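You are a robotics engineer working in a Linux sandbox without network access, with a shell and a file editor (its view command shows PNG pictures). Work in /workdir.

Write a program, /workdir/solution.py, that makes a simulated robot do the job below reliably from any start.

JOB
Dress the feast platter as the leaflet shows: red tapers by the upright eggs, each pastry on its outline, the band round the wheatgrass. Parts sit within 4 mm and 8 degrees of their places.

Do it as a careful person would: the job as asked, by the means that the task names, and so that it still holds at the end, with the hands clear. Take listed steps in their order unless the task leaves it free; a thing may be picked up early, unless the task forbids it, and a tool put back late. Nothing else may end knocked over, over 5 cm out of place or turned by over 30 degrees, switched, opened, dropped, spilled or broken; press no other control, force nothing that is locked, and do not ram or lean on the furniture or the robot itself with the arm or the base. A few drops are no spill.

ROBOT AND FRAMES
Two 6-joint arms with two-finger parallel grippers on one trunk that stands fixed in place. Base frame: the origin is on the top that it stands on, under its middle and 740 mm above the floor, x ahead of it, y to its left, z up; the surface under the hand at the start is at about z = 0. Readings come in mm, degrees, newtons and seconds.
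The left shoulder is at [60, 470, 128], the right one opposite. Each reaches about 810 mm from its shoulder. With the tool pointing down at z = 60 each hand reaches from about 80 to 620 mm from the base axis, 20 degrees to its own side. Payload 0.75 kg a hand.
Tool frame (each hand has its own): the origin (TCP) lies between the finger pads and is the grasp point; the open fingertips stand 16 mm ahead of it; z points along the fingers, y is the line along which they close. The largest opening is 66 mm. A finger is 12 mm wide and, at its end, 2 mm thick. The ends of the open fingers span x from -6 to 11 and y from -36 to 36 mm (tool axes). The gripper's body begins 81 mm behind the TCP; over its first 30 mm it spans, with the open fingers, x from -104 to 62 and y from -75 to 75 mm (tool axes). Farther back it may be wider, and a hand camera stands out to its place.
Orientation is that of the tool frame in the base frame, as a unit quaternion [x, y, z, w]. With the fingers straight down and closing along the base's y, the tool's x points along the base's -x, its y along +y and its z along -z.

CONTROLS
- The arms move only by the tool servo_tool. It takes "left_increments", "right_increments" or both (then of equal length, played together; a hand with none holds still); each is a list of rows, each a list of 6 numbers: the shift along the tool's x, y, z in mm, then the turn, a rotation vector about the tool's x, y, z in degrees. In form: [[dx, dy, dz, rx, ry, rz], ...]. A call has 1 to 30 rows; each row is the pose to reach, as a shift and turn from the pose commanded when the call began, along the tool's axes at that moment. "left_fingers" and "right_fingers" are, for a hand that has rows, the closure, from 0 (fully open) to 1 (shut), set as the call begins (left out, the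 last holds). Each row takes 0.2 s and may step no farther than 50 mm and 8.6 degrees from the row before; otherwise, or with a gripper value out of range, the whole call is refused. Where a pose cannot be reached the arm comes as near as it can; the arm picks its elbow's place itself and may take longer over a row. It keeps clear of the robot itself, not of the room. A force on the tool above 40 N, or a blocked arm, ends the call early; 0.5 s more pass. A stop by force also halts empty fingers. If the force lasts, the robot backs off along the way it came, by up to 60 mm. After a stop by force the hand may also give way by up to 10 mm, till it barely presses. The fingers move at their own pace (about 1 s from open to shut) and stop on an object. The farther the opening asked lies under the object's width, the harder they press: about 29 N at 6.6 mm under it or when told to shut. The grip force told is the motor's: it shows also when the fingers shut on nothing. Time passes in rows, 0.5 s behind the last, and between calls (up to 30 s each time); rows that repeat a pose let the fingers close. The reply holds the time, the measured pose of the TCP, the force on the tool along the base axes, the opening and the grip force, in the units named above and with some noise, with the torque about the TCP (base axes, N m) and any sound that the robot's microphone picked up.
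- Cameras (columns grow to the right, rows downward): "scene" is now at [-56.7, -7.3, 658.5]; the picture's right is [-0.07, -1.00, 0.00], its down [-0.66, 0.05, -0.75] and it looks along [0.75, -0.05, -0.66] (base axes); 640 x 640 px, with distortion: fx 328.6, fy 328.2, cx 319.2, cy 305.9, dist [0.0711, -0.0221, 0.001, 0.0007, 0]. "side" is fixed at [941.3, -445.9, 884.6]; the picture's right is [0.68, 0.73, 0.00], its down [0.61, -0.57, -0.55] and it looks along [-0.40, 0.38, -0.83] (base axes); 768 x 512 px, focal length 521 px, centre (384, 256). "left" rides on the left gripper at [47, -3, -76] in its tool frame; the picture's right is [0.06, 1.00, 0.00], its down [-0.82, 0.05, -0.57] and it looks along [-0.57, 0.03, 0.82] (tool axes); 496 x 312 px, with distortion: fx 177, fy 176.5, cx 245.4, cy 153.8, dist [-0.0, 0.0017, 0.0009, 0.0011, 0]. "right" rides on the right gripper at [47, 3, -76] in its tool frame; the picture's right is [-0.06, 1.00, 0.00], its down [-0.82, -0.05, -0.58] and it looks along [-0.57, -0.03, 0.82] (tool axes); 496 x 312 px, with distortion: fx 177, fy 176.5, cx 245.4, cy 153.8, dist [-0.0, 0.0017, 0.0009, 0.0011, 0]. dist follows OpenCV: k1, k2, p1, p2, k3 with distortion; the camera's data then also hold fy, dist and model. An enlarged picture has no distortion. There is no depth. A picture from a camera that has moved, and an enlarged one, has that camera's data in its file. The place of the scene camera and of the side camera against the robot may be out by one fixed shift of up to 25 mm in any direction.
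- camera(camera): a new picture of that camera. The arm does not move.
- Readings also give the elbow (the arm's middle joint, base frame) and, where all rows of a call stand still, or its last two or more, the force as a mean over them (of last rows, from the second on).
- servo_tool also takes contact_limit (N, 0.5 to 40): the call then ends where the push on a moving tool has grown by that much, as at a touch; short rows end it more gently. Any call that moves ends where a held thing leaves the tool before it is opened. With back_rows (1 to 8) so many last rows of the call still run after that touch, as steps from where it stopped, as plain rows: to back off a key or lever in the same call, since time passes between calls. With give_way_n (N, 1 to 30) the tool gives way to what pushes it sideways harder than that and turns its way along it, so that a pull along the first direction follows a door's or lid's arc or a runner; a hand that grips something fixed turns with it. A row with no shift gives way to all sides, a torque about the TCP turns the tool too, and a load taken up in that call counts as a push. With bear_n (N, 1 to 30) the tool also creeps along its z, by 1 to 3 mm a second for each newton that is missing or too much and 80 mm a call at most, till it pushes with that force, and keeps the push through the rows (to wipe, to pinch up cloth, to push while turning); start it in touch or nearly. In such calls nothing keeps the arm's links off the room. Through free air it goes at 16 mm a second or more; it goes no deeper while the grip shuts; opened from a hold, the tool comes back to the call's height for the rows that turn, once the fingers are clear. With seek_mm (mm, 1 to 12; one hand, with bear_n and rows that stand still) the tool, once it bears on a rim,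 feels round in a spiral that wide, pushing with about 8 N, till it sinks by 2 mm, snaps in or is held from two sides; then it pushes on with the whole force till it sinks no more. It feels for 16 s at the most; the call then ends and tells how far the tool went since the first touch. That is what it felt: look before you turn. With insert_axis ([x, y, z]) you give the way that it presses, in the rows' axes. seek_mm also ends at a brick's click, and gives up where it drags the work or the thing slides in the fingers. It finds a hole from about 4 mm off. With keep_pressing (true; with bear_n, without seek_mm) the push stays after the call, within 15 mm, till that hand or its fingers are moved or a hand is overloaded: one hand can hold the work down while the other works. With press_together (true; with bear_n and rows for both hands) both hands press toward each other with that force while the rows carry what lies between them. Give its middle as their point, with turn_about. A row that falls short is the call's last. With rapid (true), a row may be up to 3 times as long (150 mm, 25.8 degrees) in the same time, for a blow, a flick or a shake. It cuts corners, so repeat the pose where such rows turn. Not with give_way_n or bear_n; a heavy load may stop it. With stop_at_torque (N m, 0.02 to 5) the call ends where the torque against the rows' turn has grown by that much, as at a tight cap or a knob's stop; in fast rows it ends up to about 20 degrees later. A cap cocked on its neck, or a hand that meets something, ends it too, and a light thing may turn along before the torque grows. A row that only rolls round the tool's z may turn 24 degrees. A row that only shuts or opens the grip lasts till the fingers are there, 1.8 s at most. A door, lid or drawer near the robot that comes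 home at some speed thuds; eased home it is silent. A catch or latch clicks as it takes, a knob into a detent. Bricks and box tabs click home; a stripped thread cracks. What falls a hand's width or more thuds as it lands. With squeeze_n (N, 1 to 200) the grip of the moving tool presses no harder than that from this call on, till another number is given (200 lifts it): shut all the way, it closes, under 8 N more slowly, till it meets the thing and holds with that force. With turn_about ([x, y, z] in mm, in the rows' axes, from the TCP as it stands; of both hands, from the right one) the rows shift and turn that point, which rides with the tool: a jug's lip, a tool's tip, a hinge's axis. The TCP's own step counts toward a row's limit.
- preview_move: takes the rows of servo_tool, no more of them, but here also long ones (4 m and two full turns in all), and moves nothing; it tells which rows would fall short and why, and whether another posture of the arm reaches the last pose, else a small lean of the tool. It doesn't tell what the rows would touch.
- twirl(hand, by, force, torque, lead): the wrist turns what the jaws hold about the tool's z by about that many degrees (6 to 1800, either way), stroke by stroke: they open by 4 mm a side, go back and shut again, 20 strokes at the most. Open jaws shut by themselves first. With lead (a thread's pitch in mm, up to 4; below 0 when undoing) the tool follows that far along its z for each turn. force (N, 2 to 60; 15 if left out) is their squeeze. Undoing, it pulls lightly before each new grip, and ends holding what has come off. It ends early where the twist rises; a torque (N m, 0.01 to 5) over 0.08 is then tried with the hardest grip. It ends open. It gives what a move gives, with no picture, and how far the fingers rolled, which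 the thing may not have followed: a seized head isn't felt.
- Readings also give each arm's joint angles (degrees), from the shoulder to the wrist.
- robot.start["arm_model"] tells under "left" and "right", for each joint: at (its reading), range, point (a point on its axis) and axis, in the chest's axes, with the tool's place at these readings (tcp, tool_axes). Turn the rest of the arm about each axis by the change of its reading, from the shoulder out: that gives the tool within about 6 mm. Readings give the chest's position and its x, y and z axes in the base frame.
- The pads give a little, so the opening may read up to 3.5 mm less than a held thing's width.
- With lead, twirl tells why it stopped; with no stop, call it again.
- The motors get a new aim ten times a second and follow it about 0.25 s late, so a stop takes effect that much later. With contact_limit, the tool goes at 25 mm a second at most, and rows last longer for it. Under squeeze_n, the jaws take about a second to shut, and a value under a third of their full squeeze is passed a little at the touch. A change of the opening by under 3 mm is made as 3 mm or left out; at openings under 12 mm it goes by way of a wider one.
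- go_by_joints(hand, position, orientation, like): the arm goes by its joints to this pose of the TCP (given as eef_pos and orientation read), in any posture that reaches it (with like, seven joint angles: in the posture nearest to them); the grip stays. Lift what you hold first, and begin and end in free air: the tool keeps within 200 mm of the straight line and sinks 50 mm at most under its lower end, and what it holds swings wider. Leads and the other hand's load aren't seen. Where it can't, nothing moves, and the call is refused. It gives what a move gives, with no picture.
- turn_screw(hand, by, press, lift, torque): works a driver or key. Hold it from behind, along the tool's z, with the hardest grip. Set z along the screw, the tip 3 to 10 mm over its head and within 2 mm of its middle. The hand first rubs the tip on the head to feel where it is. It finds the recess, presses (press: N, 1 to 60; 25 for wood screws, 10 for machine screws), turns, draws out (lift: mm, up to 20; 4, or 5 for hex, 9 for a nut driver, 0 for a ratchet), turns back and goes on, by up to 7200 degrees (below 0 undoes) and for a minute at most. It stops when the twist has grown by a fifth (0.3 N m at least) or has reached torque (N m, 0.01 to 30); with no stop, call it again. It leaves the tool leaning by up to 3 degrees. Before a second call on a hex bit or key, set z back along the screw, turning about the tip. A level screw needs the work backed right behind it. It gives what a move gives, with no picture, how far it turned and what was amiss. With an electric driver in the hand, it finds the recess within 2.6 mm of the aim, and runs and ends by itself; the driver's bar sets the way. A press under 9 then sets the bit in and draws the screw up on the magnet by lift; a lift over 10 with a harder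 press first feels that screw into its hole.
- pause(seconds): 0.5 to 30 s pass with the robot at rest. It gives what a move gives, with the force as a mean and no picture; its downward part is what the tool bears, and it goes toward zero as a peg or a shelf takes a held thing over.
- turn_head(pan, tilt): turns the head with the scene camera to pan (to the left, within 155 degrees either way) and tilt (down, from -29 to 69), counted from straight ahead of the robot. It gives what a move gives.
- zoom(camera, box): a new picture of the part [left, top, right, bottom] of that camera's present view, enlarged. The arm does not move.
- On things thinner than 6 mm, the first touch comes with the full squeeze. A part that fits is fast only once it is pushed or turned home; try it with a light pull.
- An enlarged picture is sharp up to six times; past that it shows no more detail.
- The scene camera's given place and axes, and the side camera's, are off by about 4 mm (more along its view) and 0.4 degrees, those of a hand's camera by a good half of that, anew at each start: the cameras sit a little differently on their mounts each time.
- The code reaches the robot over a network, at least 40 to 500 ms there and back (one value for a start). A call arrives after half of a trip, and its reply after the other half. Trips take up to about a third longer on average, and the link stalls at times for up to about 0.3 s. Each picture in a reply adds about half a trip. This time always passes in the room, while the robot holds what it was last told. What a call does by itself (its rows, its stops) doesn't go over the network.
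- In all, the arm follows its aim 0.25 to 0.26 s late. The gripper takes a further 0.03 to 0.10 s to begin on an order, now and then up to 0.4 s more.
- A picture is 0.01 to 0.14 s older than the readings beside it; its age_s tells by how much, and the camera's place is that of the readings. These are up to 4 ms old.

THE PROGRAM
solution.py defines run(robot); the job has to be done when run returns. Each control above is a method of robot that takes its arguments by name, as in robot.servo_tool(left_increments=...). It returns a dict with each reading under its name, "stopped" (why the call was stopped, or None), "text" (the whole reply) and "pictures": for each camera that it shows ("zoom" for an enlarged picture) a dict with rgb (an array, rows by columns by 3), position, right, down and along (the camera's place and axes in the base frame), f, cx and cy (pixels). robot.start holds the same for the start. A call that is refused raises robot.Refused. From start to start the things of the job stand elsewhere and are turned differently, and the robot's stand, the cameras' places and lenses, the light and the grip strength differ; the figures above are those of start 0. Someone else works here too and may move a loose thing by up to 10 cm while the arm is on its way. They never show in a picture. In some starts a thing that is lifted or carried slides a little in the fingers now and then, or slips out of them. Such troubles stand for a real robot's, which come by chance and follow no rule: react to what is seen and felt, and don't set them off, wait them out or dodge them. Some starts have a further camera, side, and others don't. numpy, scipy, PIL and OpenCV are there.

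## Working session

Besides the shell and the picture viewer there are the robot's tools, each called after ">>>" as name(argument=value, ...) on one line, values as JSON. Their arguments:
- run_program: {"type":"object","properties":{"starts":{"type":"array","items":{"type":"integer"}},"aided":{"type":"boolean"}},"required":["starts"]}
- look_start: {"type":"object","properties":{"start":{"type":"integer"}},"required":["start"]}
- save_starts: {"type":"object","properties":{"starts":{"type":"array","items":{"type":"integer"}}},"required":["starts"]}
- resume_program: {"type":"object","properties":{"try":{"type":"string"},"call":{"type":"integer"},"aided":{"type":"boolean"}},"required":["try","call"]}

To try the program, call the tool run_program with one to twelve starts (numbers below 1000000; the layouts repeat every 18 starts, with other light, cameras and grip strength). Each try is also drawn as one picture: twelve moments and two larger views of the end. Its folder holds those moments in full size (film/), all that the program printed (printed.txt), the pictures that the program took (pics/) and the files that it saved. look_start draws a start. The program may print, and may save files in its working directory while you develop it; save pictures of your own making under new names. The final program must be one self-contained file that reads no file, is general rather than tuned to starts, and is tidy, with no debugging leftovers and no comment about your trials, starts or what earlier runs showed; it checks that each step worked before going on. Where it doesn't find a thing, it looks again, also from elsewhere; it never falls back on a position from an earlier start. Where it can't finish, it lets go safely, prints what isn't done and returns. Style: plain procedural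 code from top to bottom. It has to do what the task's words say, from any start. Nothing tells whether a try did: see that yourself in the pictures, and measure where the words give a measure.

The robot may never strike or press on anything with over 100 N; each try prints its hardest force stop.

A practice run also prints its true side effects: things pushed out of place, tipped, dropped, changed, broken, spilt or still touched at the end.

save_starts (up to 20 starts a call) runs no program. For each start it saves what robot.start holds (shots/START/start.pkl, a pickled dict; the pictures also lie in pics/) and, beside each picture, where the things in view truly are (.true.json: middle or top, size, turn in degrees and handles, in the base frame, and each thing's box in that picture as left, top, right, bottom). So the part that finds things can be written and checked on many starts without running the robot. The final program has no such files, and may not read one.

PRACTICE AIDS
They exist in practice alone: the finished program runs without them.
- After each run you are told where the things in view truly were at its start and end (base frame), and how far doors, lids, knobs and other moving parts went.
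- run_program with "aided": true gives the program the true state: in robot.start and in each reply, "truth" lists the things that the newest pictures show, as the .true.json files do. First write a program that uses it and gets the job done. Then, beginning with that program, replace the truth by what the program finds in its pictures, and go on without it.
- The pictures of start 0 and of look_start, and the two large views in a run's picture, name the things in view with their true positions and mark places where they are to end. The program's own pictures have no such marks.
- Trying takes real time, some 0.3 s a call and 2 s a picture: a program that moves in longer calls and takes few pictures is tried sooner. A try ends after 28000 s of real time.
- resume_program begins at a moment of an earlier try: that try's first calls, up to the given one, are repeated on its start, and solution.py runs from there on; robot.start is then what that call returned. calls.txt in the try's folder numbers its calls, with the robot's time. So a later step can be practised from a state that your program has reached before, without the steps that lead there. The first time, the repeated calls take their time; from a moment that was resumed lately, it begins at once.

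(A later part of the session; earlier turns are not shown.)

```bash
cd /workdir && cat src/p7_act.py; cat dev/hook_log.py; cat dev/brief.sh
```

```text
# ---------------------------------------------------------------- taking and putting down

def holding(hand):
    return ARM[hand]["gap"] > 0.45 * KINDS[ARM[hand]["held"]["kind"]]["width"]


def glide(robot, goals, pace=10):
    """Move one or both hands in a straight line."""
    stopped = drive(robot, {hand: line(hand, tool(hand), goal, pace) for hand, goal in goals.items()})
    if stopped:
        raise Trouble(f"a move was stopped: {stopped}")


def planned(hand, thing, slots):
    goals = [WORLD["platter"] @ slot for slot in slots] or free_spots(hand, thing["kind"], obstacles(thing))
    move = plan_move(hand, thing, goals)
    if move is None:
        raise Trouble(f"no way was found to move the {thing['kind']}")
    return move


def check_held(robot, hand, measure=True):
    """Whether the thing is held as it was; trouble where it is gone."""
    if not holding(hand):
        raise Trouble(f"the {ARM[hand]['held']['kind']} is not in the hand")
    return not has_slid(robot, hand, measure)


def take(robot, hand, thing, slots):
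    """Look at the thing from close by, grip it and lift it; it is left where it proves to be in place."""
    kind, way = thing["kind"], HANDLING[thing["kind"]]
    move = planned(hand, thing, slots)
    travel(robot, hand, shift(z=way["rise"]) @ move["take"], move["opening"])
    if not inspect(robot, hand, thing):
        raise Trouble(f"the {kind} is no longer where it was")
    if in_place(thing):
        return
    move = planned(hand, thing, slots)
    travel(robot, hand, shift(z=way["rise"]) @ move["take"], move["opening"])
    for height, tolerance in ((max(22, way["rise"] - 55), 1.5), (0, 1.0)):
        glide(robot, {hand: shift(z=height) @ move["take"]})
        settle(robot, hand, shift(z=height) @ move["take"], PAD, tolerance, 1.3 * tolerance)
    fingers(robot, {hand: 0}, way["squeeze"], rows=8)
    off_centre = apply(inv(tool(hand)) @ move["take"], PAD)[1]
    thing["in_hand"], ARM[hand]["held"] = shift(y=-off_centre) @ inv(tool(hand)) @ thing["pose"], thing
    if not holding(hand):
        raise Trouble(f"the fingers missed the {kind}")
    glide(robot, {hand: shift(z=way["rise"]) @ move["take"]}, 8)
    check_held(robot, hand)


def lower(robot, hand, goal, height, expected):
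    """Bring the held thing to a height over the goal; returns whether it got there unmoved in the fingers."""
    thing = ARM[hand]["held"]
    sideways, tries = (1.3, 6) if height > 5 else (2.0, 2)
    target = shift(z=height) @ twin(thing["kind"], goal, thing["pose"]) @ inv(thing["in_hand"])
    change = to_row(inv(shift(z=height) @ expected) @ target)
    if norm(change[:3]) > 9 or norm(change[3:]) > 9 or joint_margin(hand, joints_for(hand, target)) < -4:
        return False
    glide(robot, {hand: target}, 7)
    off = settle(robot, hand, target, thing["in_hand"][:3, 3], 0.6 * sideways, 1.6, tries)
    if norm(off) > 9:
        raise Trouble(f"something is in the way of the {thing['kind']}")
    return check_held(robot, hand, False) and norm(off[:2]) < sideways and abs(off[2]) < 3


def put(robot, hand, slots):
    """Put the held thing in one of the slots, or on a free spot from where it can be taken better."""
    thing = ARM[hand]["held"]
    way = HANDLING[thing["kind"]]
    for _ in range(4):
        move, before = planned(hand, thing, slots), WORLD["platter"]
        travel(robot, hand, shift(z=way["rise"]) @ move["put"])
        find_platter(robot)
        goal = WORLD["platter"] @ inv(before) @ move["goal"] if on_platter(move["goal"]) else move["goal"]
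        check_held(robot, hand)
        if all(lower(robot, hand, goal, height, move["put"]) for height in way["stops"]):
            break
    else:
        raise Trouble(f"the {thing['kind']} could not be lined up")
    fingers(robot, {hand: max(move["release"], ARM[hand]["gap"] + 6)})
    thing["pose"], ARM[hand]["held"] = resting(thing["kind"], thing["pose"]), None
    glide(robot, {hand: within_reach(hand, shift(z=way["rise"]) @ tool(hand))})


# ---------------------------------------------------------------- turning the platter

RIM_OPENING, RIM_BACK = 16, shift(z=-28)
RIM_WAYS = list(itertools.product(range(0, 360, 8), (28, 14, 0), (-90, 90)))
RIM_GRIPS = np.array([turn("z", angle) @ shift(165.3, 0, 8) @ turn("y", lean) @ grip((0, 0, 0), yaw)
                      for angle, lean, yaw in RIM_WAYS])


def rim_holds(hand, poses):
    """Where this hand can pinch the rim and follow it through the platter's poses: cost, bearing and grip."""
    things = [thing for thing in scenery() if thing["kind"] != "platter"]
    scenes = [np.vstack([placed_balls(thing["kind"], pose @ inv(poses[0]) @ thing["pose"] if on_platter(thing["pose"])
                                      else thing["pose"]) for thing in things]) for pose in poses]
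    q = joints_for(hand, poses[:, None] @ RIM_GRIPS)
    margin = np.minimum(joint_margin(hand, q), joint_margin(hand, joints_for(hand, poses[:, None] @ RIM_GRIPS @ RIM_BACK)))
    holds = []
    for k in np.nonzero((margin.min(0) > 1) & (np.abs(np.diff(q, axis=0)).max((0, 2)) < 40))[0]:
        room, height = np.min([hand_room(pose @ RIM_GRIPS[k], RIM_OPENING, balls) for pose, balls in zip(poses, scenes)], 0)
        if room > 4 and height > 2 and min(arm_room(hand, *step) for step in zip(q[:, k], scenes)) > 8:
            cost = ramp(room, 12, 4) + ramp(margin[:, k].min(), 10, 0) + (28 - RIM_WAYS[k][1]) / 40
            holds.append((cost, RIM_WAYS[k][0], RIM_GRIPS[k]))
    return holds


def turned(angle, shares):
    """The platter's poses as it is turned and, where the way is free, eased back towards its own spot."""
    way = WORLD["home"][:3, 3] - WORLD["platter"][:3, 3]
    way *= min(1, 30 / max(norm(way), 1))
    for thing in WORLD["things"]:
        balls = placed_balls(thing["kind"], thing["pose"])
        if not on_platter(thing["pose"]) and np.min(
                norm((balls[:, :3] - WORLD["platter"][:3, 3] - way)[:, :2], axis=1) - balls[:, 3]) < 172:
            way *= 0
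    return frame(np.outer(shares, way)) @ WORLD["platter"] @ turn("z", angle * shares)


def plan_stroke(angle):
    """The first of as few equal strokes as will turn the platter by the angle, and each hand's grip for it."""
    for count in range(1 + int(abs(angle) // 95), 12):
        poses = turned(angle / count, np.linspace(0, 1, 9))
        pairs = [(left[0] + right[0] + ramp((right[1] - left[1]) % 360, 140, 95), left[2], right[2])
                 for left, right in itertools.product(*[rim_holds(hand, poses) for hand in HANDS])
                 if 95 < (right[1] - left[1]) % 360 < 220]
        if pairs:
            return angle / count, dict(zip(HANDS, min(pairs, key=lambda pair: pair[0])[1:]))
    raise Trouble("the platter's rim cannot be held")


def stroke(robot, angle, grips):
    """Pinch the rim with both hands, turn the platter about its middle and let go."""
    before = WORLD["platter"]
    for hand in HANDS if angle > 0 else HANDS[::-1]:
        travel(robot, hand, before @ grips[hand] @ RIM_BACK, RIM_OPENING)
    find_platter(robot)
    start = WORLD["platter"]
    if norm(to_row(inv(before) @ start)) > 4:
        return 0.0
    glide(robot, {hand: start @ grips[hand] for hand in HANDS}, 7)
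    for hand in HANDS:
        settle(robot, hand, start @ grips[hand], PAD, 1.2, 1.5)
    fingers(robot, dict.fromkeys(HANDS, 0), 15)
    shares = np.linspace(0, 1, 5 + int(abs(angle) / 3))[1:]
    poses = turned(angle, shares - 0.12 * np.sin(2 * np.pi * shares))
    stopped = drive(robot, {hand: list(joints_for(hand, poses @ grips[hand])) for hand in HANDS}, free=False)
    now, then = (np.array([apply(hold(hand), PAD) for hand in HANDS]) for hold in (tool, grips.get))
    pose = turn("z", heading(now[1] - now[0]) - heading(then[1] - then[0]))
    move_platter(shift(*(now.mean(0) - apply(pose, then.mean(0)))[:2], FLOOR) @ pose)
    fingers(robot, dict.fromkeys(HANDS, RIM_OPENING))
    glide(robot, {hand: tool(hand) @ RIM_BACK for hand in HANDS})
    find_platter(robot)
    if stopped:
        raise Trouble(f"turning the platter was stopped: {stopped}")
    return wrap(heading(WORLD["platter"][:3, 0]) - heading(start[:3, 0]))


def turn_platter(robot, angle):
    for _ in range(7):
        if abs(angle) < 6:
            return
        angle -= stroke(robot, *plan_stroke(angle))
    raise Trouble("the platter did not turn")


# ---------------------------------------------------------------- the job

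EASY = 2.4


def slot_costs(hand, slots, angle):
    """How awkward each slot would be with the platter turned by the angle."""
    now = WORLD["platter"]
    move_platter(now @ turn("z", angle))
    balls = obstacles(*[thing for thing in WORLD["things"] if on_platter(thing["pose"]) and not in_place(thing)])
    costs = np.array([ease(hand, kind, WORLD["platter"] @ slot, balls) for kind, slot in slots])
    move_platter(now)
    return costs


def best_turn(hand, slots):
    """The turn that brings the most slots within easy reach for the fewest strokes."""
    def merit(angle):
        costs = slot_costs(hand, slots, angle)
        handy = costs[costs < EASY]
        return np.sum(EASY + 2 - handy) / (1 + abs(angle) / 120) - min(costs.min(), 99) / 100
    return max((angle for angle in range(-170, 181, 10) if abs(angle) > 15), key=merit)


def clear_platter(robot, thing):
    """Take a thing that lies astray on the platter to its place or off the platter, turning it within reach."""
    kind, hand = thing["kind"], KINDS[thing["kind"]]["hand"]
    lying = [(kind, inv(WORLD["platter"]) @ thing["pose"])]
    if not bring_round(robot, hand, lying, 3):
        slots = open_slots([kind] if kind in next_step() else [])
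        transfer(robot, hand, thing, [slot for (_, slot), cost in zip(slots, slot_costs(hand, slots, 0)) if cost < EASY])


def bring_round(robot, hand, slots, allowance=0):
    """Turn the platter if none of the slots is handy and one can be made so; returns whether it was turned."""
    now = slot_costs(hand, slots, 0).min()
    angle = best_turn(hand, slots) if now > EASY + allowance else 0
    if angle and slot_costs(hand, slots, angle).min() < now - 0.5:
        turn_platter(robot, angle)
        return True
    return False


def transfer(robot, hand, thing, slots):
    take(robot, hand, thing, slots)
    if ARM[hand]["held"] is not None:
        put(robot, hand, slots)


def advance(robot, kinds):
    """Put one more thing of these kinds in its place, or turn the platter so that one can be."""
    loose = [thing for thing in WORLD["things"] if not in_place(thing)]
    astray = [thing for thing in loose if on_platter(thing["pose"])]
    if astray and WORLD["doubt"] < 3:
        clear_platter(robot, astray[0])
        return
    choices = [(ease(hand, thing["kind"], thing["pose"], obstacles(thing)) + 20 * (hand != KINDS[kinds[0]]["hand"])
                + 2 * thing.get("tries", 0), hand, thing) for thing in loose if thing["kind"] in kinds for hand in HANDS]
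    choices = sorted((choice for choice in choices if open_slots([choice[2]["kind"]])), key=lambda choice: choice[0])
    if not choices:
        raise Trouble(f"no {open_slots(kinds)[0][0]} was found")
    hand = choices[0][1]
    slots = open_slots({thing["kind"] for _, its_hand, thing in choices if its_hand == hand})
    if not bring_round(robot, hand, slots):
        costs = slot_costs(hand, slots, 0)
        kind = slots[np.argmin(costs)][0]
        thing = next(thing for _, its_hand, thing in choices if its_hand == hand and thing["kind"] == kind)
        thing["tries"] = thing.get("tries", 0) + 1
        transfer(robot, hand, thing,
             [slot for (its, slot), cost in zip(slots, costs) if its == kind and cost <= max(EASY, costs.min())])
        thing["tries"] -= 1.5


def park(robot):
    for hand in HANDS:
        if norm(tool(hand)[:3, 3] - PARK[hand][:3, 3]) > 40:
            travel(robot, hand, PARK[hand])


def attempt(robot, action, *arguments):
    """Do something that may fail; returns whether it worked."""
    try:
        action(robot, *arguments)
        return True
    except (Trouble, robot.Refused) as trouble:
        print(f"Trouble: {trouble}")
        return False


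def drop_low(robot, hand):
    """Let the held thing go from as low as it can be brought just here."""
    thing = ARM[hand]["held"]
    load, balls, pose = placed_balls(thing["kind"], thing["in_hand"]), obstacles(), tool(hand)
    while room_at(hand, joints_for(hand, shift(z=-2) @ pose), ARM[hand]["gap"], balls, load) > 1 and pose[2, 3] > 0:
        pose = shift(z=-2) @ pose
    glide(robot, {hand: pose})


def withdraw(robot, hand):
    """Open the hand and take it away, straight up where no clear way is found."""
    if norm(tool(hand)[:3, 3] - PARK[hand][:3, 3]) > 40:
        fingers(robot, {hand: min(66, ARM[hand]["gap"] + 10)})
        if not travel(robot, hand, PARK[hand], must=False):
            glide(robot, {hand: lifted(hand, tool(hand), 230)})
            travel(robot, hand, PARK[hand])
    anchor(robot, hand)


def let_go(robot):
    """After trouble: set down what is held, open the hands and take them away."""
    for hand in HANDS:
        if ARM[hand]["held"] is not None and holding(hand):
            attempt(robot, put, hand, [])
        if ARM[hand]["held"] is not None:
            if holding(hand):
                attempt(robot, drop_low, hand)
            forget(ARM[hand]["held"])
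            ARM[hand]["held"] = None
        attempt(robot, withdraw, hand)


def prepare(robot):
    park(robot)
    for hand in HANDS:
        anchor(robot, hand)
    if "home" not in WORLD:
        level_world(robot)
        WORLD["home"] = WORLD["platter"]
    find_furniture(robot)
    for hand in HANDS:
        survey(robot, True)
        calibrate(robot, hand)


def off_home():
    return wrap(heading(WORLD["home"][:3, 0]) - heading(WORLD["platter"][:3, 0]))


def work(robot):
    """Look how things stand and do what comes next."""
    park(robot)
    survey(robot, WORLD["doubt"] > 0)
    WORLD["step"] = next_step()
    if WORLD["step"]:
        advance(robot, WORLD["step"])
    elif abs(off_home()) > 6:
        turn_platter(robot, off_home())
    else:
        WORLD["finished"] = True


def run(robot):
    take_stock(robot)
    if not any(attempt(robot, prepare) for _ in range(3)):
        let_go(robot)
        print("Not done: nothing was put on the platter.")
        return
    WORLD.update(step=(), finished=False)
    for _ in range(90):
        if attempt(robot, work):
            WORLD["doubt"] = 0
        else:
            WORLD["doubt"] += 1
            WORLD["failures"].append(WORLD["step"])
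            let_go(robot)
        if WORLD["finished"] or WORLD["failures"].count(()) == PATIENCE:
            break
    attempt(robot, park)
    undone = [f"a {kind} is not in its place" for kind, _ in open_slots(LOOSE)]
    undone += ["the platter is not turned back"] * int(abs(off_home()) > 10)
    print("Not done: " + "; ".join(undone) + "." if undone else "The platter is dressed.")

import pickle,time,functools,traceback
np.set_printoptions(precision=1,suppress=True,linewidth=200)
_S=dict(calls=0,pics=0,truth=None,off=np.zeros(3),force=0,t=0)
_NAME={'wheatgrass pot':'pot','red band':'band','feast egg':'egg','saffron pakhlava':'pakhlava','red taper':'red taper','yellow taper':'yellow taper','copper feast platter':'platter'}
_W={}; _T0=time.time(); _MOVES=[]
_LOG=open('log.txt','w')
def log(*a): print('%4d/%3d %4.0fs'%(_S['calls'],_S['pics'],_S['t']),*a,file=_LOG,flush=True)
class _Robot:
    def __init__(s,r): s.r=r; s.start=r.start; s.Refused=r.Refused
    def __getattr__(s,n):
        def f(**k):
            if n=='servo_tool' and _S.get('dump'): pass
            t0=time.time(); rep=getattr(s.r,n)(**k); _W[n]=_W.get(n,0)+time.time()-t0; _S['calls']+=1; _S['pics']+=n=='zoom'
            if rep.get('truth'): _S['truth']=rep['truth']
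            if 'time' in rep: _S['t']=rep['time']; _S['rep']={a:b for a,b in rep.items() if a not in('pictures','truth')}
            if rep.get('stopped'): log('STOPPED',rep['stopped'])
            _S['text']=rep.get('text','')
            if n=='servo_tool' and ('short' in _S['text'] or 'reach' in _S['text']): log('TEXT',_S['text'][:300])
            if 'heard' in rep.get('text','') or 'sound' in rep.get('text',''): log('SOUND',[l for l in rep['text'].split('\n') if 'heard' in l or 'sound' in l])
            return rep
        return f
def _true(thing):
    if not _S['truth']: return ''
    c=[t for t in _S['truth'] if _NAME.get(t['name'],t['name'])==thing['kind']]
    m=middle_of(thing['kind'],thing['pose'])
    if not c: return ''
    t=min(c,key=lambda t:norm(np.array(t['centre'])+_S['off']-m)); e=m-np.array(t['centre'])-_S['off']
    return ' err %s tilt %.0f/%s'%(e,angle_between(thing['pose'][:3,2],[0,0,1]),t.get('tilt')) if norm(e)<40 else ''
def _wrap(name,after=None,before=None):
    f=globals()[name]
    def g(*a,**k):
        pre=before(*a,**k) if before else None
        r=f(*a,**k)
        if after: after(r,pre,*a,**k)
        return r
    globals()[name]=g
def _lv(r,pre,robot):
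    if robot.start.get('truth'): _S['off']=np.r_[WORLD['platter'][:2,3]-robot.start['truth'][0]['centre'][:2],0]
    log('platter',WORLD['platter'][:2,3],'off',_S['off'])
_wrap('level_world',_lv)
_wrap('calibrate',lambda r,p,robot,h:log('calibrated',h,ARM[h]['offsets']))
def _lean(T): return angle_between(T[:3,2],[0,0,-1])
_wrap('plan_move',lambda r,p,h,t,g:log(' plan',t['kind'],t['pose'][:3,3],'None' if r is None else ('lean %.0f %.0f open %s %s final %d'%(_lean(r['take']),_lean(r['put']),r['opening'],r['release'],r['final']),np.array(r['cost']).T.round(1).tolist())))
_wrap('inspect',lambda r,p,robot,h,t:log(' inspect',r,'change',to_row(inv(p)@t['pose']),_true(t)),lambda robot,h,t:t['pose'])
def _fh(r,p,robot,h,m):
    t=ARM[h]['held']; d=t['in_hand']@inv(p)
    log('  held','SLID' if r else '',_S.pop('seen',''),'gap %.1f'%ARM[h]['gap'],'moved',middle_of(t['kind'],t['in_hand'])-middle_of(t['kind'],p),to_row(d)[3:],_true(t))
_wrap('has_slid',_fh,lambda robot,h,m:(_S.pop('seen',0),ARM[h]['held']['in_hand'])[1])
_wrap('sight_held',lambda x,p,*a:_S.update(seen=_S.get('seen','')+' %s%.2f/%.1f'%(x['view']['camera'][0],x['agreement'],x['visible'])))
_wrap('fingers',lambda r,p,robot,g,*a,**k:log('  fingers',{h:(round(float(g[h]),1),ARM[h]['gap'],_S['rep'][h+'_finger_force']) for h in g}))
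_wrap('settle',lambda r,p,robot,h,*a,**k:log('  settle',r,'n',_S['calls']-p,'F',np.array(_S['rep'][h+'_contact_force'])),lambda *a,**k:_S['calls'])
def _lo(r,p,robot,h,goal,height,exp):
    t=ARM[h]['held']; log('  lower',height,r,t['pose'][:3,3]-goal[:3,3]-[0,0,height],'%.1f deg'%misplacement(t['kind'],t['pose'],goal)[1])
_wrap('lower',_lo)
def _fp(r,p,robot,*a):
    d=to_row(inv(p)@WORLD['platter'])[[0,1,5]]
    if norm(d)>0.5: log('  platter moved',d)
_wrap('find_platter',_fp,lambda *a:WORLD['platter'])
def _st(r,p,robot,a,g):
    log(' stroke %.0f got %.1f centre'%(a,r),WORLD['platter'][:2,3]-p[:2,3],[(round(heading(apply(p@g[h],PAD)-p[:3,3])%360),round(_lean(g[h]))) for h in HANDS])
_wrap('stroke',_st,lambda *a:WORLD['platter'])
def _sv(r,p,robot,*a):
    out=[]
    for t in WORLD['things']:
        if on_platter(t['pose']):
            d,a=min(misplacement(t['kind'],t['pose'],WORLD['platter']@s) for s in SLOTS[t['kind']]); out.append('%s %.1f/%.0f'%(t['kind'][:3],d,a))
    log('survey missing',{k:missing(k) for k in LOOSE if missing(k)},'|',' '.join(out))
    _snap()
_wrap('survey',_sv)
def _snap():
    def bare(t): return {k:v for k,v in t.items() if k not in('view','edges')}
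    pickle.dump(dict(ARM={h:dict(ARM[h],held=None) for h in HANDS},WORLD=dict(WORLD,things=[bare(t) for t in WORLD['things']]),LENS={k:dict(v,rgb=np.zeros(v['rgb'].shape[:2]+(0,))) for k,v in LENS.items()},off=_S['off']),open('state%04d.pkl'%_S['calls'],'wb'))
_wrap('advance',None,lambda robot,k:log('ADVANCE',k))
def print(*a,_p=print,**k):
    _p(*a,**k)
    if not k: log('PRINT',*a)
def _pl(r,p,robot,poses,**k):
    for h in poses: _MOVES.append((_S['calls'],h,_S.get('in','')=='settle',len(poses[h]),*p[h],link_angles(h,ARM[h]['sent']),ARM[h]['q'],ARM[h]['lag'].copy(),ARM[h]['held'] is not None))
_wrap('play',_pl,lambda robot,poses,**k:{h:(link_angles(h,ARM[h]['sent']),ARM[h]['q']) for h in poses})
_wrap('settle',lambda *a,**k:_S.update({'in':''}),lambda *a,**k:_S.update({'in':'settle'}))
_wrap('route',lambda r,p,h,g,o,b,load:load is not None and log('  route','None' if r is None else '%d rows top %.0f'%(len(r),max(tool_at(h,q)[2,3] for q in r))))
def _pack(v):
    v=dict(v); g=LENS[v['camera']]['gain']; v['gain']=g; v['png']=cv2.imencode('.png',np.uint8(np.clip(np.round(v.pop('image')/g),0,255)),[cv2.IMWRITE_PNG_COMPRESSION,1])[1]; return v
_VIEWS=[]
_wrap('look',lambda r,p,*a,**k:_VIEWS.append(r))
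def _record(name):
    f=globals()[name]
    def g(robot,*a,**k):
        def bare(t): return {k:(_pack(v) if k=='view' else v) for k,v in t.items() if k!='edges' and (k!='view' or any(t is x for x in a))}
        idx=lambda t:None if t is None else [i for i,x in enumerate(WORLD['things']) if x is t][0]
        d=pickle.dumps(dict(ARM={h:dict(ARM[h],held=idx(ARM[h]['held'])) for h in HANDS},WORLD=dict(WORLD,things=[bare(t) for t in WORLD['things']]),args=[('thing',idx(x)) if isinstance(x,dict) else x for x in a],off=_S['off']))
        n=len(_VIEWS); c=_S['calls']
        try: return f(robot,*a,**k)
        finally:
            pickle.dump(dict(state=d,views=[_pack(v) for v in _VIEWS[n:]],truth=_S['truth'],name=name),open('rec%04d_%s.pkl'%(c,name),'wb'))
            if name!='find_platter': _VIEWS.clear()
    globals()[name]=g
for _n in ('has_slid','inspect','survey','find_platter'): _record(_n)
_run=run
def run(robot):
    try: _run(_Robot(robot))
    except Exception: log(traceback.format_exc()); raise
    finally: log('END wall %.0f'%(time.time()-_T0),{k:round(v) for k,v in _W.items()}); pickle.dump(_MOVES,open('moves.pkl','wb')); pickle.dump(_S['truth'],open('truth.pkl','wb'))
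#!/bin/sh
# brief.sh RUN : condensed log
grep -E "ADVANCE|stroke|PRINT|TEXT|SLID|STOPPED|SOUND|False|None$|END|final 0|lower .* (False)" /workdir/runs/$1/log.txt | cut -c1-170
```

>>> run_program(starts=[3], aided=true)

```text
start 3: the program ran to its end; ended at 1873 s after 900 calls; force stops 0; side effects: none; picture: runs/015_start3/film.png
truly, at the start (base frame, mm): copper feast platter middle [522.0, -41.0, 13.0], turned 90.0 degrees; wheatgrass pot middle [545.0, -390.0, 59.0], turned 134.0 degrees; red band middle [536.0, -304.0, 19.0], turned 90.0 degrees; red taper middle [405.0, -433.0, 55.0], turned 90.0 degrees; red taper middle [406.0, -283.0, 55.0], turned 90.0 degrees; red taper middle [458.0, -358.0, 55.0], turned 90.0 degrees; yellow taper middle [405.0, -358.0, 55.0], turned 90.0 degrees; yellow taper middle [458.0, -433.0, 55.0], turned 90.0 degrees; yellow taper middle [459.0, -283.0, 55.0], turned 90.0 degrees; feast egg middle [686.0, -414.0, 27.0], turned -1.0 degrees; feast egg middle [620.0, -360.0, 39.0], turned 90.0 degrees; feast egg middle [621.0, -282.0, 39.0], turned 90.0 degrees; saffron pakhlava middle [406.0, 176.0, 24.0], turned -29.0 degrees; saffron pakhlava middle [386.0, 283.0, 24.0], turned 178.0 degrees; saffron pakhlava middle [389.0, 358.0, 24.0], turned 178.0 degrees; saffron pakhlava middle [502.0, 185.0, 24.0], turned 92.0 degrees
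truly, at the end (base frame, mm): copper feast platter middle [527.0, -40.0, 13.0], turned 92.0 degrees; wheatgrass pot middle [527.0, -40.0, 54.0], turned 35.0 degrees; red band middle [526.0, -40.0, 50.0], turned 18.0 degrees; red taper middle [561.0, -95.0, 50.0], turned -9.0 degrees; red taper middle [557.0, 16.0, 50.0], turned 92.0 degrees; red taper middle [462.0, -42.0, 50.0], turned -58.0 degrees; yellow taper middle [493.0, 14.0, 50.0], turned -29.0 degrees; yellow taper middle [591.0, -39.0, 50.0], turned 78.0 degrees; yellow taper middle [496.0, -97.0, 50.0], turned 30.0 degrees; feast egg middle [585.0, 67.0, 32.0], turned -118.0 degrees; feast egg middle [591.0, -144.0, 32.0], turned 62.0 degrees; feast egg middle [405.0, -44.0, 34.0], turned 165.0 degrees; saffron pakhlava middle [634.0, -99.0, 19.0], turned 151.0 degrees; saffron pakhlava middle [420.0, 18.0, 19.0], turned 152.0 degrees; saffron pakhlava middle [532.0, -163.0, 19.0], turned -88.0 degrees; saffron pakhlava middle [631.0, 22.0, 19.0], turned 32.0 degrees
Trouble: a move was stopped: stopped in row 6 (left hand): the held thing left the tool; the commanded pose is now the measured one
Trouble: the shekerbura is not in the hand
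Trouble: a move was stopped: stopped in row 4 (left hand): the held thing left the tool; the commanded pose is now the measured one
Trouble: a move was stopped: stopped in row 4 (left hand): the held thing left the tool; the commanded pose is now the measured one
Trouble: a move was stopped: stopped in row 3 (left hand): the held thing left the tool; the commanded pose is now the measured one
Trouble: turning the platter was stopped: stopped in row 23 (right hand): the held thing left the tool; the commanded pose is now the measured one
The platter is dressed.
```

View /workdir/runs/015_start3/film.png

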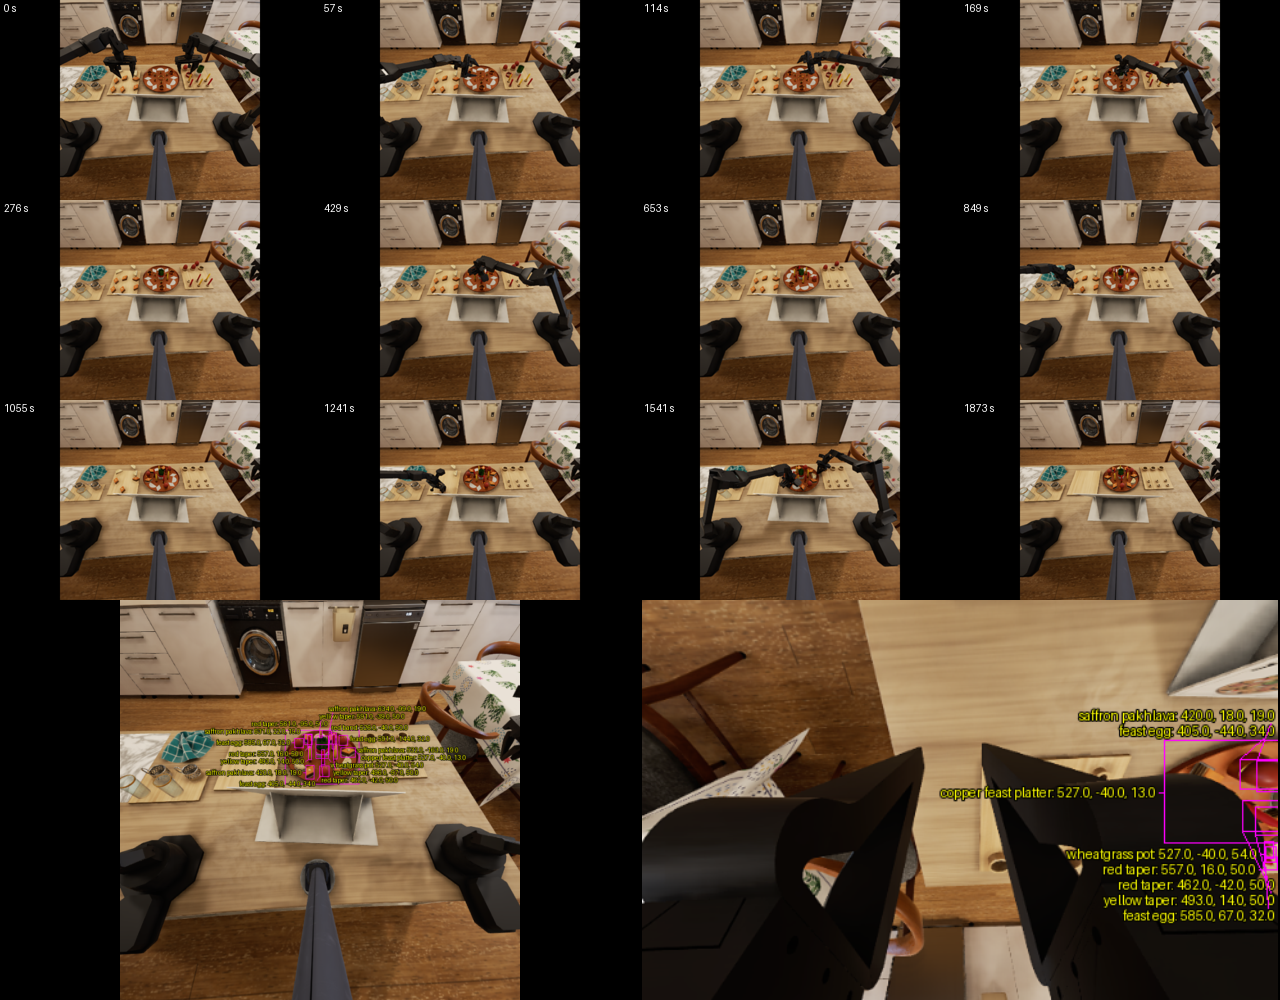

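```bash
cd /workdir && dev/brief.sh 015_start3
```

```text
  64/ 38  132s ADVANCE ('pot',)
  87/ 46  184s ADVANCE ('band',)
 112/ 57  232s ADVANCE ('red taper', 'yellow taper')
 136/ 68  276s ADVANCE ('red taper', 'yellow taper')
 161/ 79  330s ADVANCE ('red taper', 'yellow taper')
 182/ 87  367s   held SLID  r0.21/0.7 r0.51/0.8 r0.54/0.7 gap 11.1 moved [0. 0. 0.] [0. 0. 0.]  err [ 0.3  1.7 -0.8] tilt 0/4
 182/ 87  367s   lower 4 False [-0.8 -0.8 -0.5] 0.1 deg
 186/ 90  370s   held SLID  r0.28/0.8 s0.66/0.2 r0.50/0.9 r0.55/0.8 s0.97/0.2 gap 11.1 moved [-0.3 -0.4 -1. ] [-0.8  4.1 -1. ]  err [-0.2  0.9  0.6] tilt 4/5
 199/ 95  392s ADVANCE ('red taper', 'yellow taper')
 221/102  437s   lower 22 False [-0.6 -1.4  0.6] 0.3 deg
 241/110  467s ADVANCE ('red taper', 'yellow taper')
 266/120  516s ADVANCE ('red taper', 'yellow taper')
 275/122  545s  stroke -50 got -47.8 centre [ 1.5 -2.7] [(144, 0), (280, 14)]
 280/124  559s ADVANCE ('red taper', 'yellow taper')
 303/135  602s ADVANCE ('egg',)
 331/146  652s ADVANCE ('egg',)
 356/156  703s ADVANCE ('egg',)
 370/158  740s  stroke -40 got -38.6 centre [-1.4  4.4] [(152, 0), (288, 28)]
 381/160  768s  stroke -41 got -39.7 centre [ 1.6 -0.7] [(145, 0), (289, 28)]
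 385/162  779s ADVANCE ('egg',)
 412/173  827s ADVANCE ('pakhlava',)
 445/184  882s ADVANCE ('pakhlava',)
 459/190  907s   held SLID  l0.60/0.8 s0.10/0.2 l0.60/0.8 l0.61/0.8 s0.71/0.1 gap 33.8 moved [ 0.   0.  -0.1] [-0.   0.  -0.1] 
 472/195  928s ADVANCE ('pakhlava',)
 483/197  966s  stroke -50 got -47.4 centre [ 0.5 -0.6] [(154, 0), (282, 28)]
 495/199 1000s  stroke -53 got -50.4 centre [ 0.3 -1.7] [(146, 0), (290, 28)]
 500/202 1011s ADVANCE ('pakhlava',)
 525/213 1055s ADVANCE ('pakhlava',)
 552/223 1106s ADVANCE ('pakhlava',)
 561/225 1139s  stroke -60 got -57.8 centre [1.9 0.7] [(152, 0), (288, 28)]
 572/227 1166s  stroke -62 got -61.1 centre [-3.9 -1.7] [(142, 14), (278, 14)]
 576/229 1178s ADVANCE ('pakhlava',)
 603/239 1225s ADVANCE ('pakhlava',)
 631/250 1272s ADVANCE ('shekerbura',)
 639/251 1294s STOPPED stopped in row 6 (left hand): the held thing left the tool; the commanded pose is now the measured one
 639/251 1294s PRINT Trouble: a move was stopped: stopped in row 6 (left hand): the held thing left the tool; the commanded pose is now the measured one
 641/252 1299s PRINT Trouble: the shekerbura is not in the hand
 648/255 1310s ADVANCE ('shekerbura',)
 659/256 1339s STOPPED stopped in row 4 (left hand): the held thing left the tool; the commanded pose is now the measured one
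 659/256 1339s PRINT Trouble: a move was stopped: stopped in row 4 (left hand): the held thing left the tool; the commanded pose is now the measured one
 667/259 1352s ADVANCE ('shekerbura',)
 676/260 1377s STOPPED stopped in row 4 (left hand): the held thing left the tool; the commanded pose is now the measured one
 676/260 1377s PRINT Trouble: a move was stopped: stopped in row 4 (left hand): the held thing left the tool; the commanded pose is now the measured one
 683/263 1387s ADVANCE ('shekerbura',)
 711/273 1447s ADVANCE ('shekerbura',)
 722/275 1481s  stroke 47 got 44.0 centre [4.2 5.1] [(81, 28), (241, 28)]
 733/277 1508s  stroke 48 got 43.7 centre [3.3 1.9] [(77, 28), (229, 28)]
 748/279 1545s  stroke 52 got 50.4 centre [-4.7 -4. ] [(89, 0), (233, 28)]
 752/281 1558s ADVANCE ('shekerbura',)
 761/282 1581s STOPPED stopped in row 3 (left hand): the held thing left the tool; the commanded pose is now the measured one
 761/282 1581s PRINT Trouble: a move was stopped: stopped in row 3 (left hand): the held thing left the tool; the commanded pose is now the measured one
 768/285 1591s ADVANCE ('shekerbura',)
 800/295 1650s ADVANCE ('shekerbura',)
 800/295 1650s  plan shekerbura [701.5 225.6   0.1] ('lean 40 40 open 66 66 final 0', [[2.5, 1.4, 1.6, 2.5], [0.5, 0.5, 0.0, 0.0]])
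 802/296 1661s  plan shekerbura [700.1 225.    0.9] ('lean 40 40 open 66 66 final 0', [[2.0, 1.4, 1.6, 2.5], [0.5, 0.5, 0.0, 0.0]])
 813/298 1678s  plan shekerbura [697.3 221.6  26.2] ('lean 39 40 open None 66 final 0', [[0.0, 1.4, 1.6, 3.0], [0.0, 0.0, 0.0, 0.0]])
 830/305 1708s ADVANCE ('shekerbura',)
 868/316 1794s  stroke -52 got -49.9 centre [-0.5 -3. ] [(131, 28), (283, 28)]
 879/318 1822s  stroke -53 got -50.9 centre [-0.3  0.9] [(129, 28), (289, 28)]
 890/319 1851s STOPPED stopped in row 23 (right hand): the held thing left the tool; the commanded pose is now the measured one
 893/320 1855s PRINT Trouble: turning the platter was stopped: stopped in row 23 (right hand): the held thing left the tool; the commanded pose is now the measured one
 900/321 1872s PRINT The platter is dressed.
 900/321 1872s END wall 2070 {'servo_tool': 1641, 'go_by_joints': 10, 'zoom': 314}
```

```bash
cd /workdir && awk '$1+0>=603' runs/015_start3/log.txt | cut -c1-230 | grep -v survey | head -120
```

```text
 603/239 1225s ADVANCE ('pakhlava',)
 603/239 1225s  plan pakhlava [401.6 279.5  10.1] ('lean 16 16 open 53.2 53.2 final 1', [[1.2, 0.5], [0.0, 0.0]])
 605/240 1231s  inspect True change [ 0.  -0.   0.4 -0.7 -0.7 -0.3]  err [ 1.4  0.4 -3.3] tilt 1/0
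 605/240 1231s  plan pakhlava [401.6 279.4  10.5] ('lean 17 16 open 53.2 53.2 final 1', [[0.9, 0.5], [0.0, 0.0]])
 608/240 1236s   settle [-0.8 -0.1 -0.3] n 1 F [-4.5  3.1 -2.1]
 612/240 1242s   settle [-0.   0.8 -0.2] n 3 F [-1.8  0.9 -1.2]
 613/240 1245s   fingers {'left': (0.0, 33.8, 2.4)}
 616/242 1247s   held   l0.76/1.0 s0.81/0.2 gap 33.8 moved [-0.5 -0.2  0.1] [ 0.1 -0.5 -0. ]  err [ 0.9 -0.3 -2.9] tilt 2/1
 616/242 1247s  plan pakhlava [400.2 279.6  43.9] ('lean 17 15 open None 53.2 final 1', [[0.0, 0.8], [0.0, 0.0]])
 616/242 1247s   route 16 rows top 80
 620/245 1253s   held   l0.57/0.8 s0.36/0.4 l0.57/0.8 l0.57/0.8 s0.55/0.3 gap 33.8 moved [-0.2  0.4 -0.5] [ 0.3 -0.7 -0.2]  err [-0.5  0.3 -2.9] tilt 1/1
 621/245 1257s   settle [0.1 0.3 0.4] n 0 F [ 0.9 -1.2  2.8]
 622/246 1257s   held   l0.58/1.0 l0.62/1.0 l0.62/1.0 gap 33.8 moved [ 0.  0. -0.] [ 0. -0.  0.]  err [-0.5  0.3 -2.4] tilt 0/2
 622/246 1257s   lower 9 True [0.1 0.3 0.4] 0.3 deg
 623/246 1259s   settle [0.4 0.2 1.1] n 0 F [ 0.6 -1.7  2.8]
 624/247 1259s   held   l0.54/1.0 l0.58/1.0 l0.59/1.0 gap 33.8 moved [ 0.  0. -0.] [ 0. -0.  0.]  err [-0.2  0.2 -2.1] tilt 0/2
 624/247 1259s   lower 1.5 True [0.4 0.2 1.1] 0.3 deg
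 625/247 1262s   fingers {'left': (53.2, 53.7, 0.1)}
 631/250 1272s ADVANCE ('shekerbura',)
 631/250 1272s  plan shekerbura [626.6 355.8  10. ] ('lean 13 13 open 66 55 final 1', [[0.6, 0.5], [2.2, 2.2]])
 633/251 1280s  inspect True change [-0.8  1.1  0.8  0.5  1.5 -0.2] 
 633/251 1280s  plan shekerbura [625.4 356.2  10.8] ('lean 14 13 open 66 55 final 1', [[0.2, 0.5], [2.2, 2.2]])
 636/251 1285s   settle [-0.5  0.3 -0.8] n 1 F [-12.8   1.9  -1.7]
 637/251 1287s   settle [-0.  -0.9  1.1] n 0 F [1.2 0.  2.5]
 638/251 1292s   fingers {'left': (0.0, 33.5, 3.1)}
 639/251 1294s STOPPED stopped in row 6 (left hand): the held thing left the tool; the commanded pose is now the measured one
 639/251 1294s PRINT Trouble: a move was stopped: stopped in row 6 (left hand): the held thing left the tool; the commanded pose is now the measured one
 639/251 1294s  plan shekerbura [625.4 356.2  10.8] ('lean 14 13 open None 55 final 1', [[0.0, 0.6], [0.0, 0.0]])
 639/251 1294s   route 16 rows top 79
 641/252 1299s PRINT Trouble: the shekerbura is not in the hand
 642/252 1301s   fingers {'left': (10.0, 10.0, 0.1)}
 648/255 1310s ADVANCE ('shekerbura',)
 648/255 1310s  plan shekerbura [596.2 197.4  10.1] ('lean 10 10 open 66 55 final 1', [[1.1, 0.4], [2.2, 2.2]])
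 651/256 1322s  inspect True change [-0.6 -0.5  0.4 -0.6  1.4 -0. ] 
 651/256 1322s  plan shekerbura [596.8 196.8  10.5] ('lean 12 10 open 66 55 final 1', [[0.4, 0.4], [2.2, 2.2]])
 654/256 1327s   settle [-1.1 -0.8  0.4] n 1 F [-7.1  4.  -3.1]
 657/256 1331s   settle [-0.3  0.5 -0.6] n 2 F [-7.   3.1 -1. ]
 658/256 1336s   fingers {'left': (0.0, 27.8, 2.5)}
 659/256 1339s STOPPED stopped in row 4 (left hand): the held thing left the tool; the commanded pose is now the measured one
 659/256 1339s PRINT Trouble: a move was stopped: stopped in row 4 (left hand): the held thing left the tool; the commanded pose is now the measured one
 660/256 1341s   fingers {'left': (20.5, 21.1, 0.0)}
 667/259 1352s ADVANCE ('shekerbura',)
 667/259 1352s  plan shekerbura [596.4 194.7  10.1] ('lean 19 19 open 66 55 final 1', [[1.2, 0.9], [2.2, 2.2]])
 669/260 1362s  inspect True change [-0.7  1.2  0.8  0.5  1.6 -0.1] 
 669/260 1362s  plan shekerbura [595.2 194.1  10.9] ('lean 19 19 open 66 55 final 1', [[0.9, 0.9], [2.2, 2.2]])
 672/260 1367s   settle [-0.7  0.4 -0.7] n 1 F [-5.8  3.1  0.4]
 674/260 1370s   settle [-0.3  0.   0.1] n 1 F [-9.1  5.5 -1.1]
 675/260 1375s   fingers {'left': (0.0, 29.2, 3.3)}
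 676/260 1377s STOPPED stopped in row 4 (left hand): the held thing left the tool; the commanded pose is now the measured one
 676/260 1377s PRINT Trouble: a move was stopped: stopped in row 4 (left hand): the held thing left the tool; the commanded pose is now the measured one
 677/260 1379s   fingers {'left': (11.4, 11.1, 0.1)}
 683/263 1387s ADVANCE ('shekerbura',)
 683/263 1387s  plan shekerbura [624.  355.9  10.1] ('lean 19 19 open 55 49 final 1', [[1.7, 2.1], [1.2, 1.2]])
 685/264 1398s  inspect True change [-0.1 -0.   0.4 -0.1  2.5 -0.4] 
 685/264 1398s  plan shekerbura [624.  355.9  10.4] ('lean 3 0 open 55 44 final 1', [[1.4, 3.6], [0.0, 0.0]])
 687/264 1402s   settle [-1.  -0.7  0.9] n 0 F [1.3 0.1 2.9]
 689/264 1405s   settle [-0.4  0.2 -0.7] n 1 F [-5.1  0.9  0.5]
 690/264 1409s   fingers {'left': (0.0, 35.1, 3.2)}
 693/266 1411s   held   l0.77/1.0 s0.24/0.2 gap 35.1 moved [-0.  -0.1 -0.1] [ 0.8  0.4 -0.7] 
 693/266 1411s  plan shekerbura [623.9 353.1  43.1] ('lean 3 1 open None 44 final 1', [[0.0, 5.9], [0.0, 0.0]])
 693/266 1411s   route 54 rows top 83
 698/269 1425s   held   l0.81/1.0 s0.22/0.6 gap 34.6 moved [ 0.1 -0.4  0.9] [-1.   0.1  0.4] 
 700/269 1430s   settle [-0.6  0.2  0. ] n 1 F [ 1.4 -2.9  1.7]
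 701/270 1430s   held   l0.85/1.0 gap 34.6 moved [-0. -0.  0.] [-0. -0. -0.] 
 701/270 1430s   lower 9 True [-0.6  0.2  0. ] 1.1 deg
 704/270 1435s   settle [-1.3 -0.5 -0.3] n 2 F [  7.6 -10.    2.2]
 705/271 1435s   held   l0.86/1.0 gap 34.6 moved [ 0.  0. -0.] [ 0. -0.  0.] 
 705/271 1435s   lower 1.5 True [-1.3 -0.5 -0.3] 0.9 deg
 706/271 1437s   fingers {'left': (44.0, 43.5, 0.1)}
 711/273 1447s ADVANCE ('shekerbura',)
 716/274 1469s   settle [ 0.9 -0.3  0.8] n 1 F [-1.2  0.5  0.8]
 717/274 1470s   settle [-0.2  0.3 -0. ] n 1 F [-6.1 -3.1 -1.1]
 718/274 1472s   fingers {'left': (0.0, 8.1, 15.1), 'right': (0.0, 8.1, 15.1)}
 720/274 1479s   fingers {'left': (16.0, 16.2, 0.0), 'right': (16.0, 15.4, 0.1)}
 722/275 1481s   platter moved [ 0.3  0.5 -0.4]
 722/275 1481s  stroke 47 got 44.0 centre [4.2 5.1] [(81, 28), (241, 28)]
 726/276 1495s   settle [ 0.3  1.1 -0.1] n 0 F [ 3.1 -0.6  2.8]
 728/276 1497s   settle [ 0.7 -0.2 -0. ] n 2 F [-4.  -3.2 -0.9]
 729/276 1499s   fingers {'left': (0.0, 8.4, 13.6), 'right': (0.0, 7.3, 16.7)}
 731/276 1507s   fingers {'left': (16.0, 16.2, 0.0), 'right': (16.0, 15.7, 0.1)}
 733/277 1508s   platter moved [-0.2 -1.6 -0.8]
 733/277 1508s  stroke 48 got 43.7 centre [3.3 1.9] [(77, 28), (229, 28)]
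 742/278 1532s   settle [ 0.4 -0.4  1.3] n 4 F [-9.9  7.4 -0.8]
 743/278 1533s   settle [ 0.4 -0.1 -0.5] n 1 F [-4.6 -3.6  0.4]
 744/278 1536s   fingers {'left': (0.0, 5.4, 19.8), 'right': (0.0, 7.0, 16.8)}
 746/278 1543s   fingers {'left': (16.0, 15.7, 0.2), 'right': (16.0, 16.5, 0.1)}
 748/279 1545s   platter moved [ 0.4 -0.2 -0.3]
 748/279 1545s  stroke 52 got 50.4 centre [-4.7 -4. ] [(89, 0), (233, 28)]
 752/281 1558s ADVANCE ('shekerbura',)
 752/281 1558s  plan shekerbura [596.3 192.5  10.1] ('lean 10 10 open 66 55 final 1', [[0.6, 0.6], [2.2, 2.2]])
 754/282 1566s  inspect True change [-0.9  0.9  0.6 -0.   1.5  0. ] 
 754/282 1566s  plan shekerbura [595.4 191.6  10.7] ('lean 12 10 open 66 55 final 1', [[0.2, 0.6], [2.2, 2.2]])
 757/282 1571s   settle [-0.9 -0.7  1.2] n 1 F [ 8.8 -4.7  1.3]
 759/282 1574s   settle [-0.7  0.3 -0.9] n 1 F [-6.8  3.4 -0.4]
 760/282 1579s   fingers {'left': (0.0, 28.6, 3.4)}
 761/282 1581s STOPPED stopped in row 3 (left hand): the held thing left the tool; the commanded pose is now the measured one
 761/282 1581s PRINT Trouble: a move was stopped: stopped in row 3 (left hand): the held thing left the tool; the commanded pose is now the measured one
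 762/282 1583s   fingers {'left': (18.1, 18.4, 0.0)}
 768/285 1591s ADVANCE ('shekerbura',)
 768/285 1591s  plan shekerbura [596.9 190.1  10. ] ('lean 10 10 open 55 49 final 1', [[1.6, 1.4], [1.2, 1.2]])
 771/286 1604s  inspect True change [-0.7 -0.4  0.5 -0.5  1.4  0.3] 
 771/286 1604s  plan shekerbura [597.4 189.4  10.5] ('lean 11 10 open 55 49 final 1', [[1.2, 1.4], [1.2, 1.2]])
 775/286 1610s   settle [-0.4 -0.1  0.3] n 2 F [-8.5  4.2 -3.7]
 781/286 1618s   settle [0.8 0.2 2.3] n 5 F [-5.2  3.3  0. ]
 782/286 1622s   fingers {'left': (0.0, 32.4, 4.1)}
 785/288 1624s   held   l0.75/1.0 s0.68/0.7 gap 32.4 moved [-0.2 -0.5 -0.9] [ 0.2  0.3 -0.3] 
 785/288 1624s  plan shekerbura [595.5 187.4  37. ] ('lean 11 10 open None 49 final 1', [[0.0, 2.0], [0.0, 0.0]])
 785/288 1624s   route 20 rows top 101
 789/291 1631s   held   l0.88/1.0 s0.54/0.2 gap 32.4 moved [-0.1 -0.1 -0.3] [ 0.4  0.7 -0.4] 
 791/291 1636s   settle [-0.8  0.2 -0.9] n 1 F [ 0.  -2.2  0.4]
 792/292 1636s   held   l0.88/1.0 gap 32.4 moved [-0. -0. -0.] [ 0.  0. -0.] 
 792/292 1636s   lower 9 True [-0.8  0.2 -0.9] 0.6 deg
 794/292 1639s   settle [ 0.3  0.2 -0.5] n 1 F [-0.9  1.3  0.9]
 795/293 1639s   held   l0.87/1.0 gap 32.4 moved [ 0.  0. -0.] [-0. -0.  0.] 
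 795/293 1639s   lower 1.5 True [ 0.3  0.2 -0.5] 0.8 deg
 796/293 1642s   fingers {'left': (49.0, 49.4, 0.1)}
 800/295 1650s ADVANCE ('shekerbura',)
 800/295 1650s  plan shekerbura [701.5 225.6   0.1] ('lean 40 40 open 66 66 final 0', [[2.5, 1.4, 1.6, 2.5], [0.5, 0.5, 0.0, 0.0]])
 802/296 1661s  inspect True change [-0.4 -1.5  0.8 -0.2 -0.6  0.3] 
 802/296 1661s  plan shekerbura [700.1 225.    0.9] ('lean 40 40 open 66 66 final 0', [[2.0, 1.4, 1.6, 2.5], [0.5, 0.5, 0.0, 0.0]])
```

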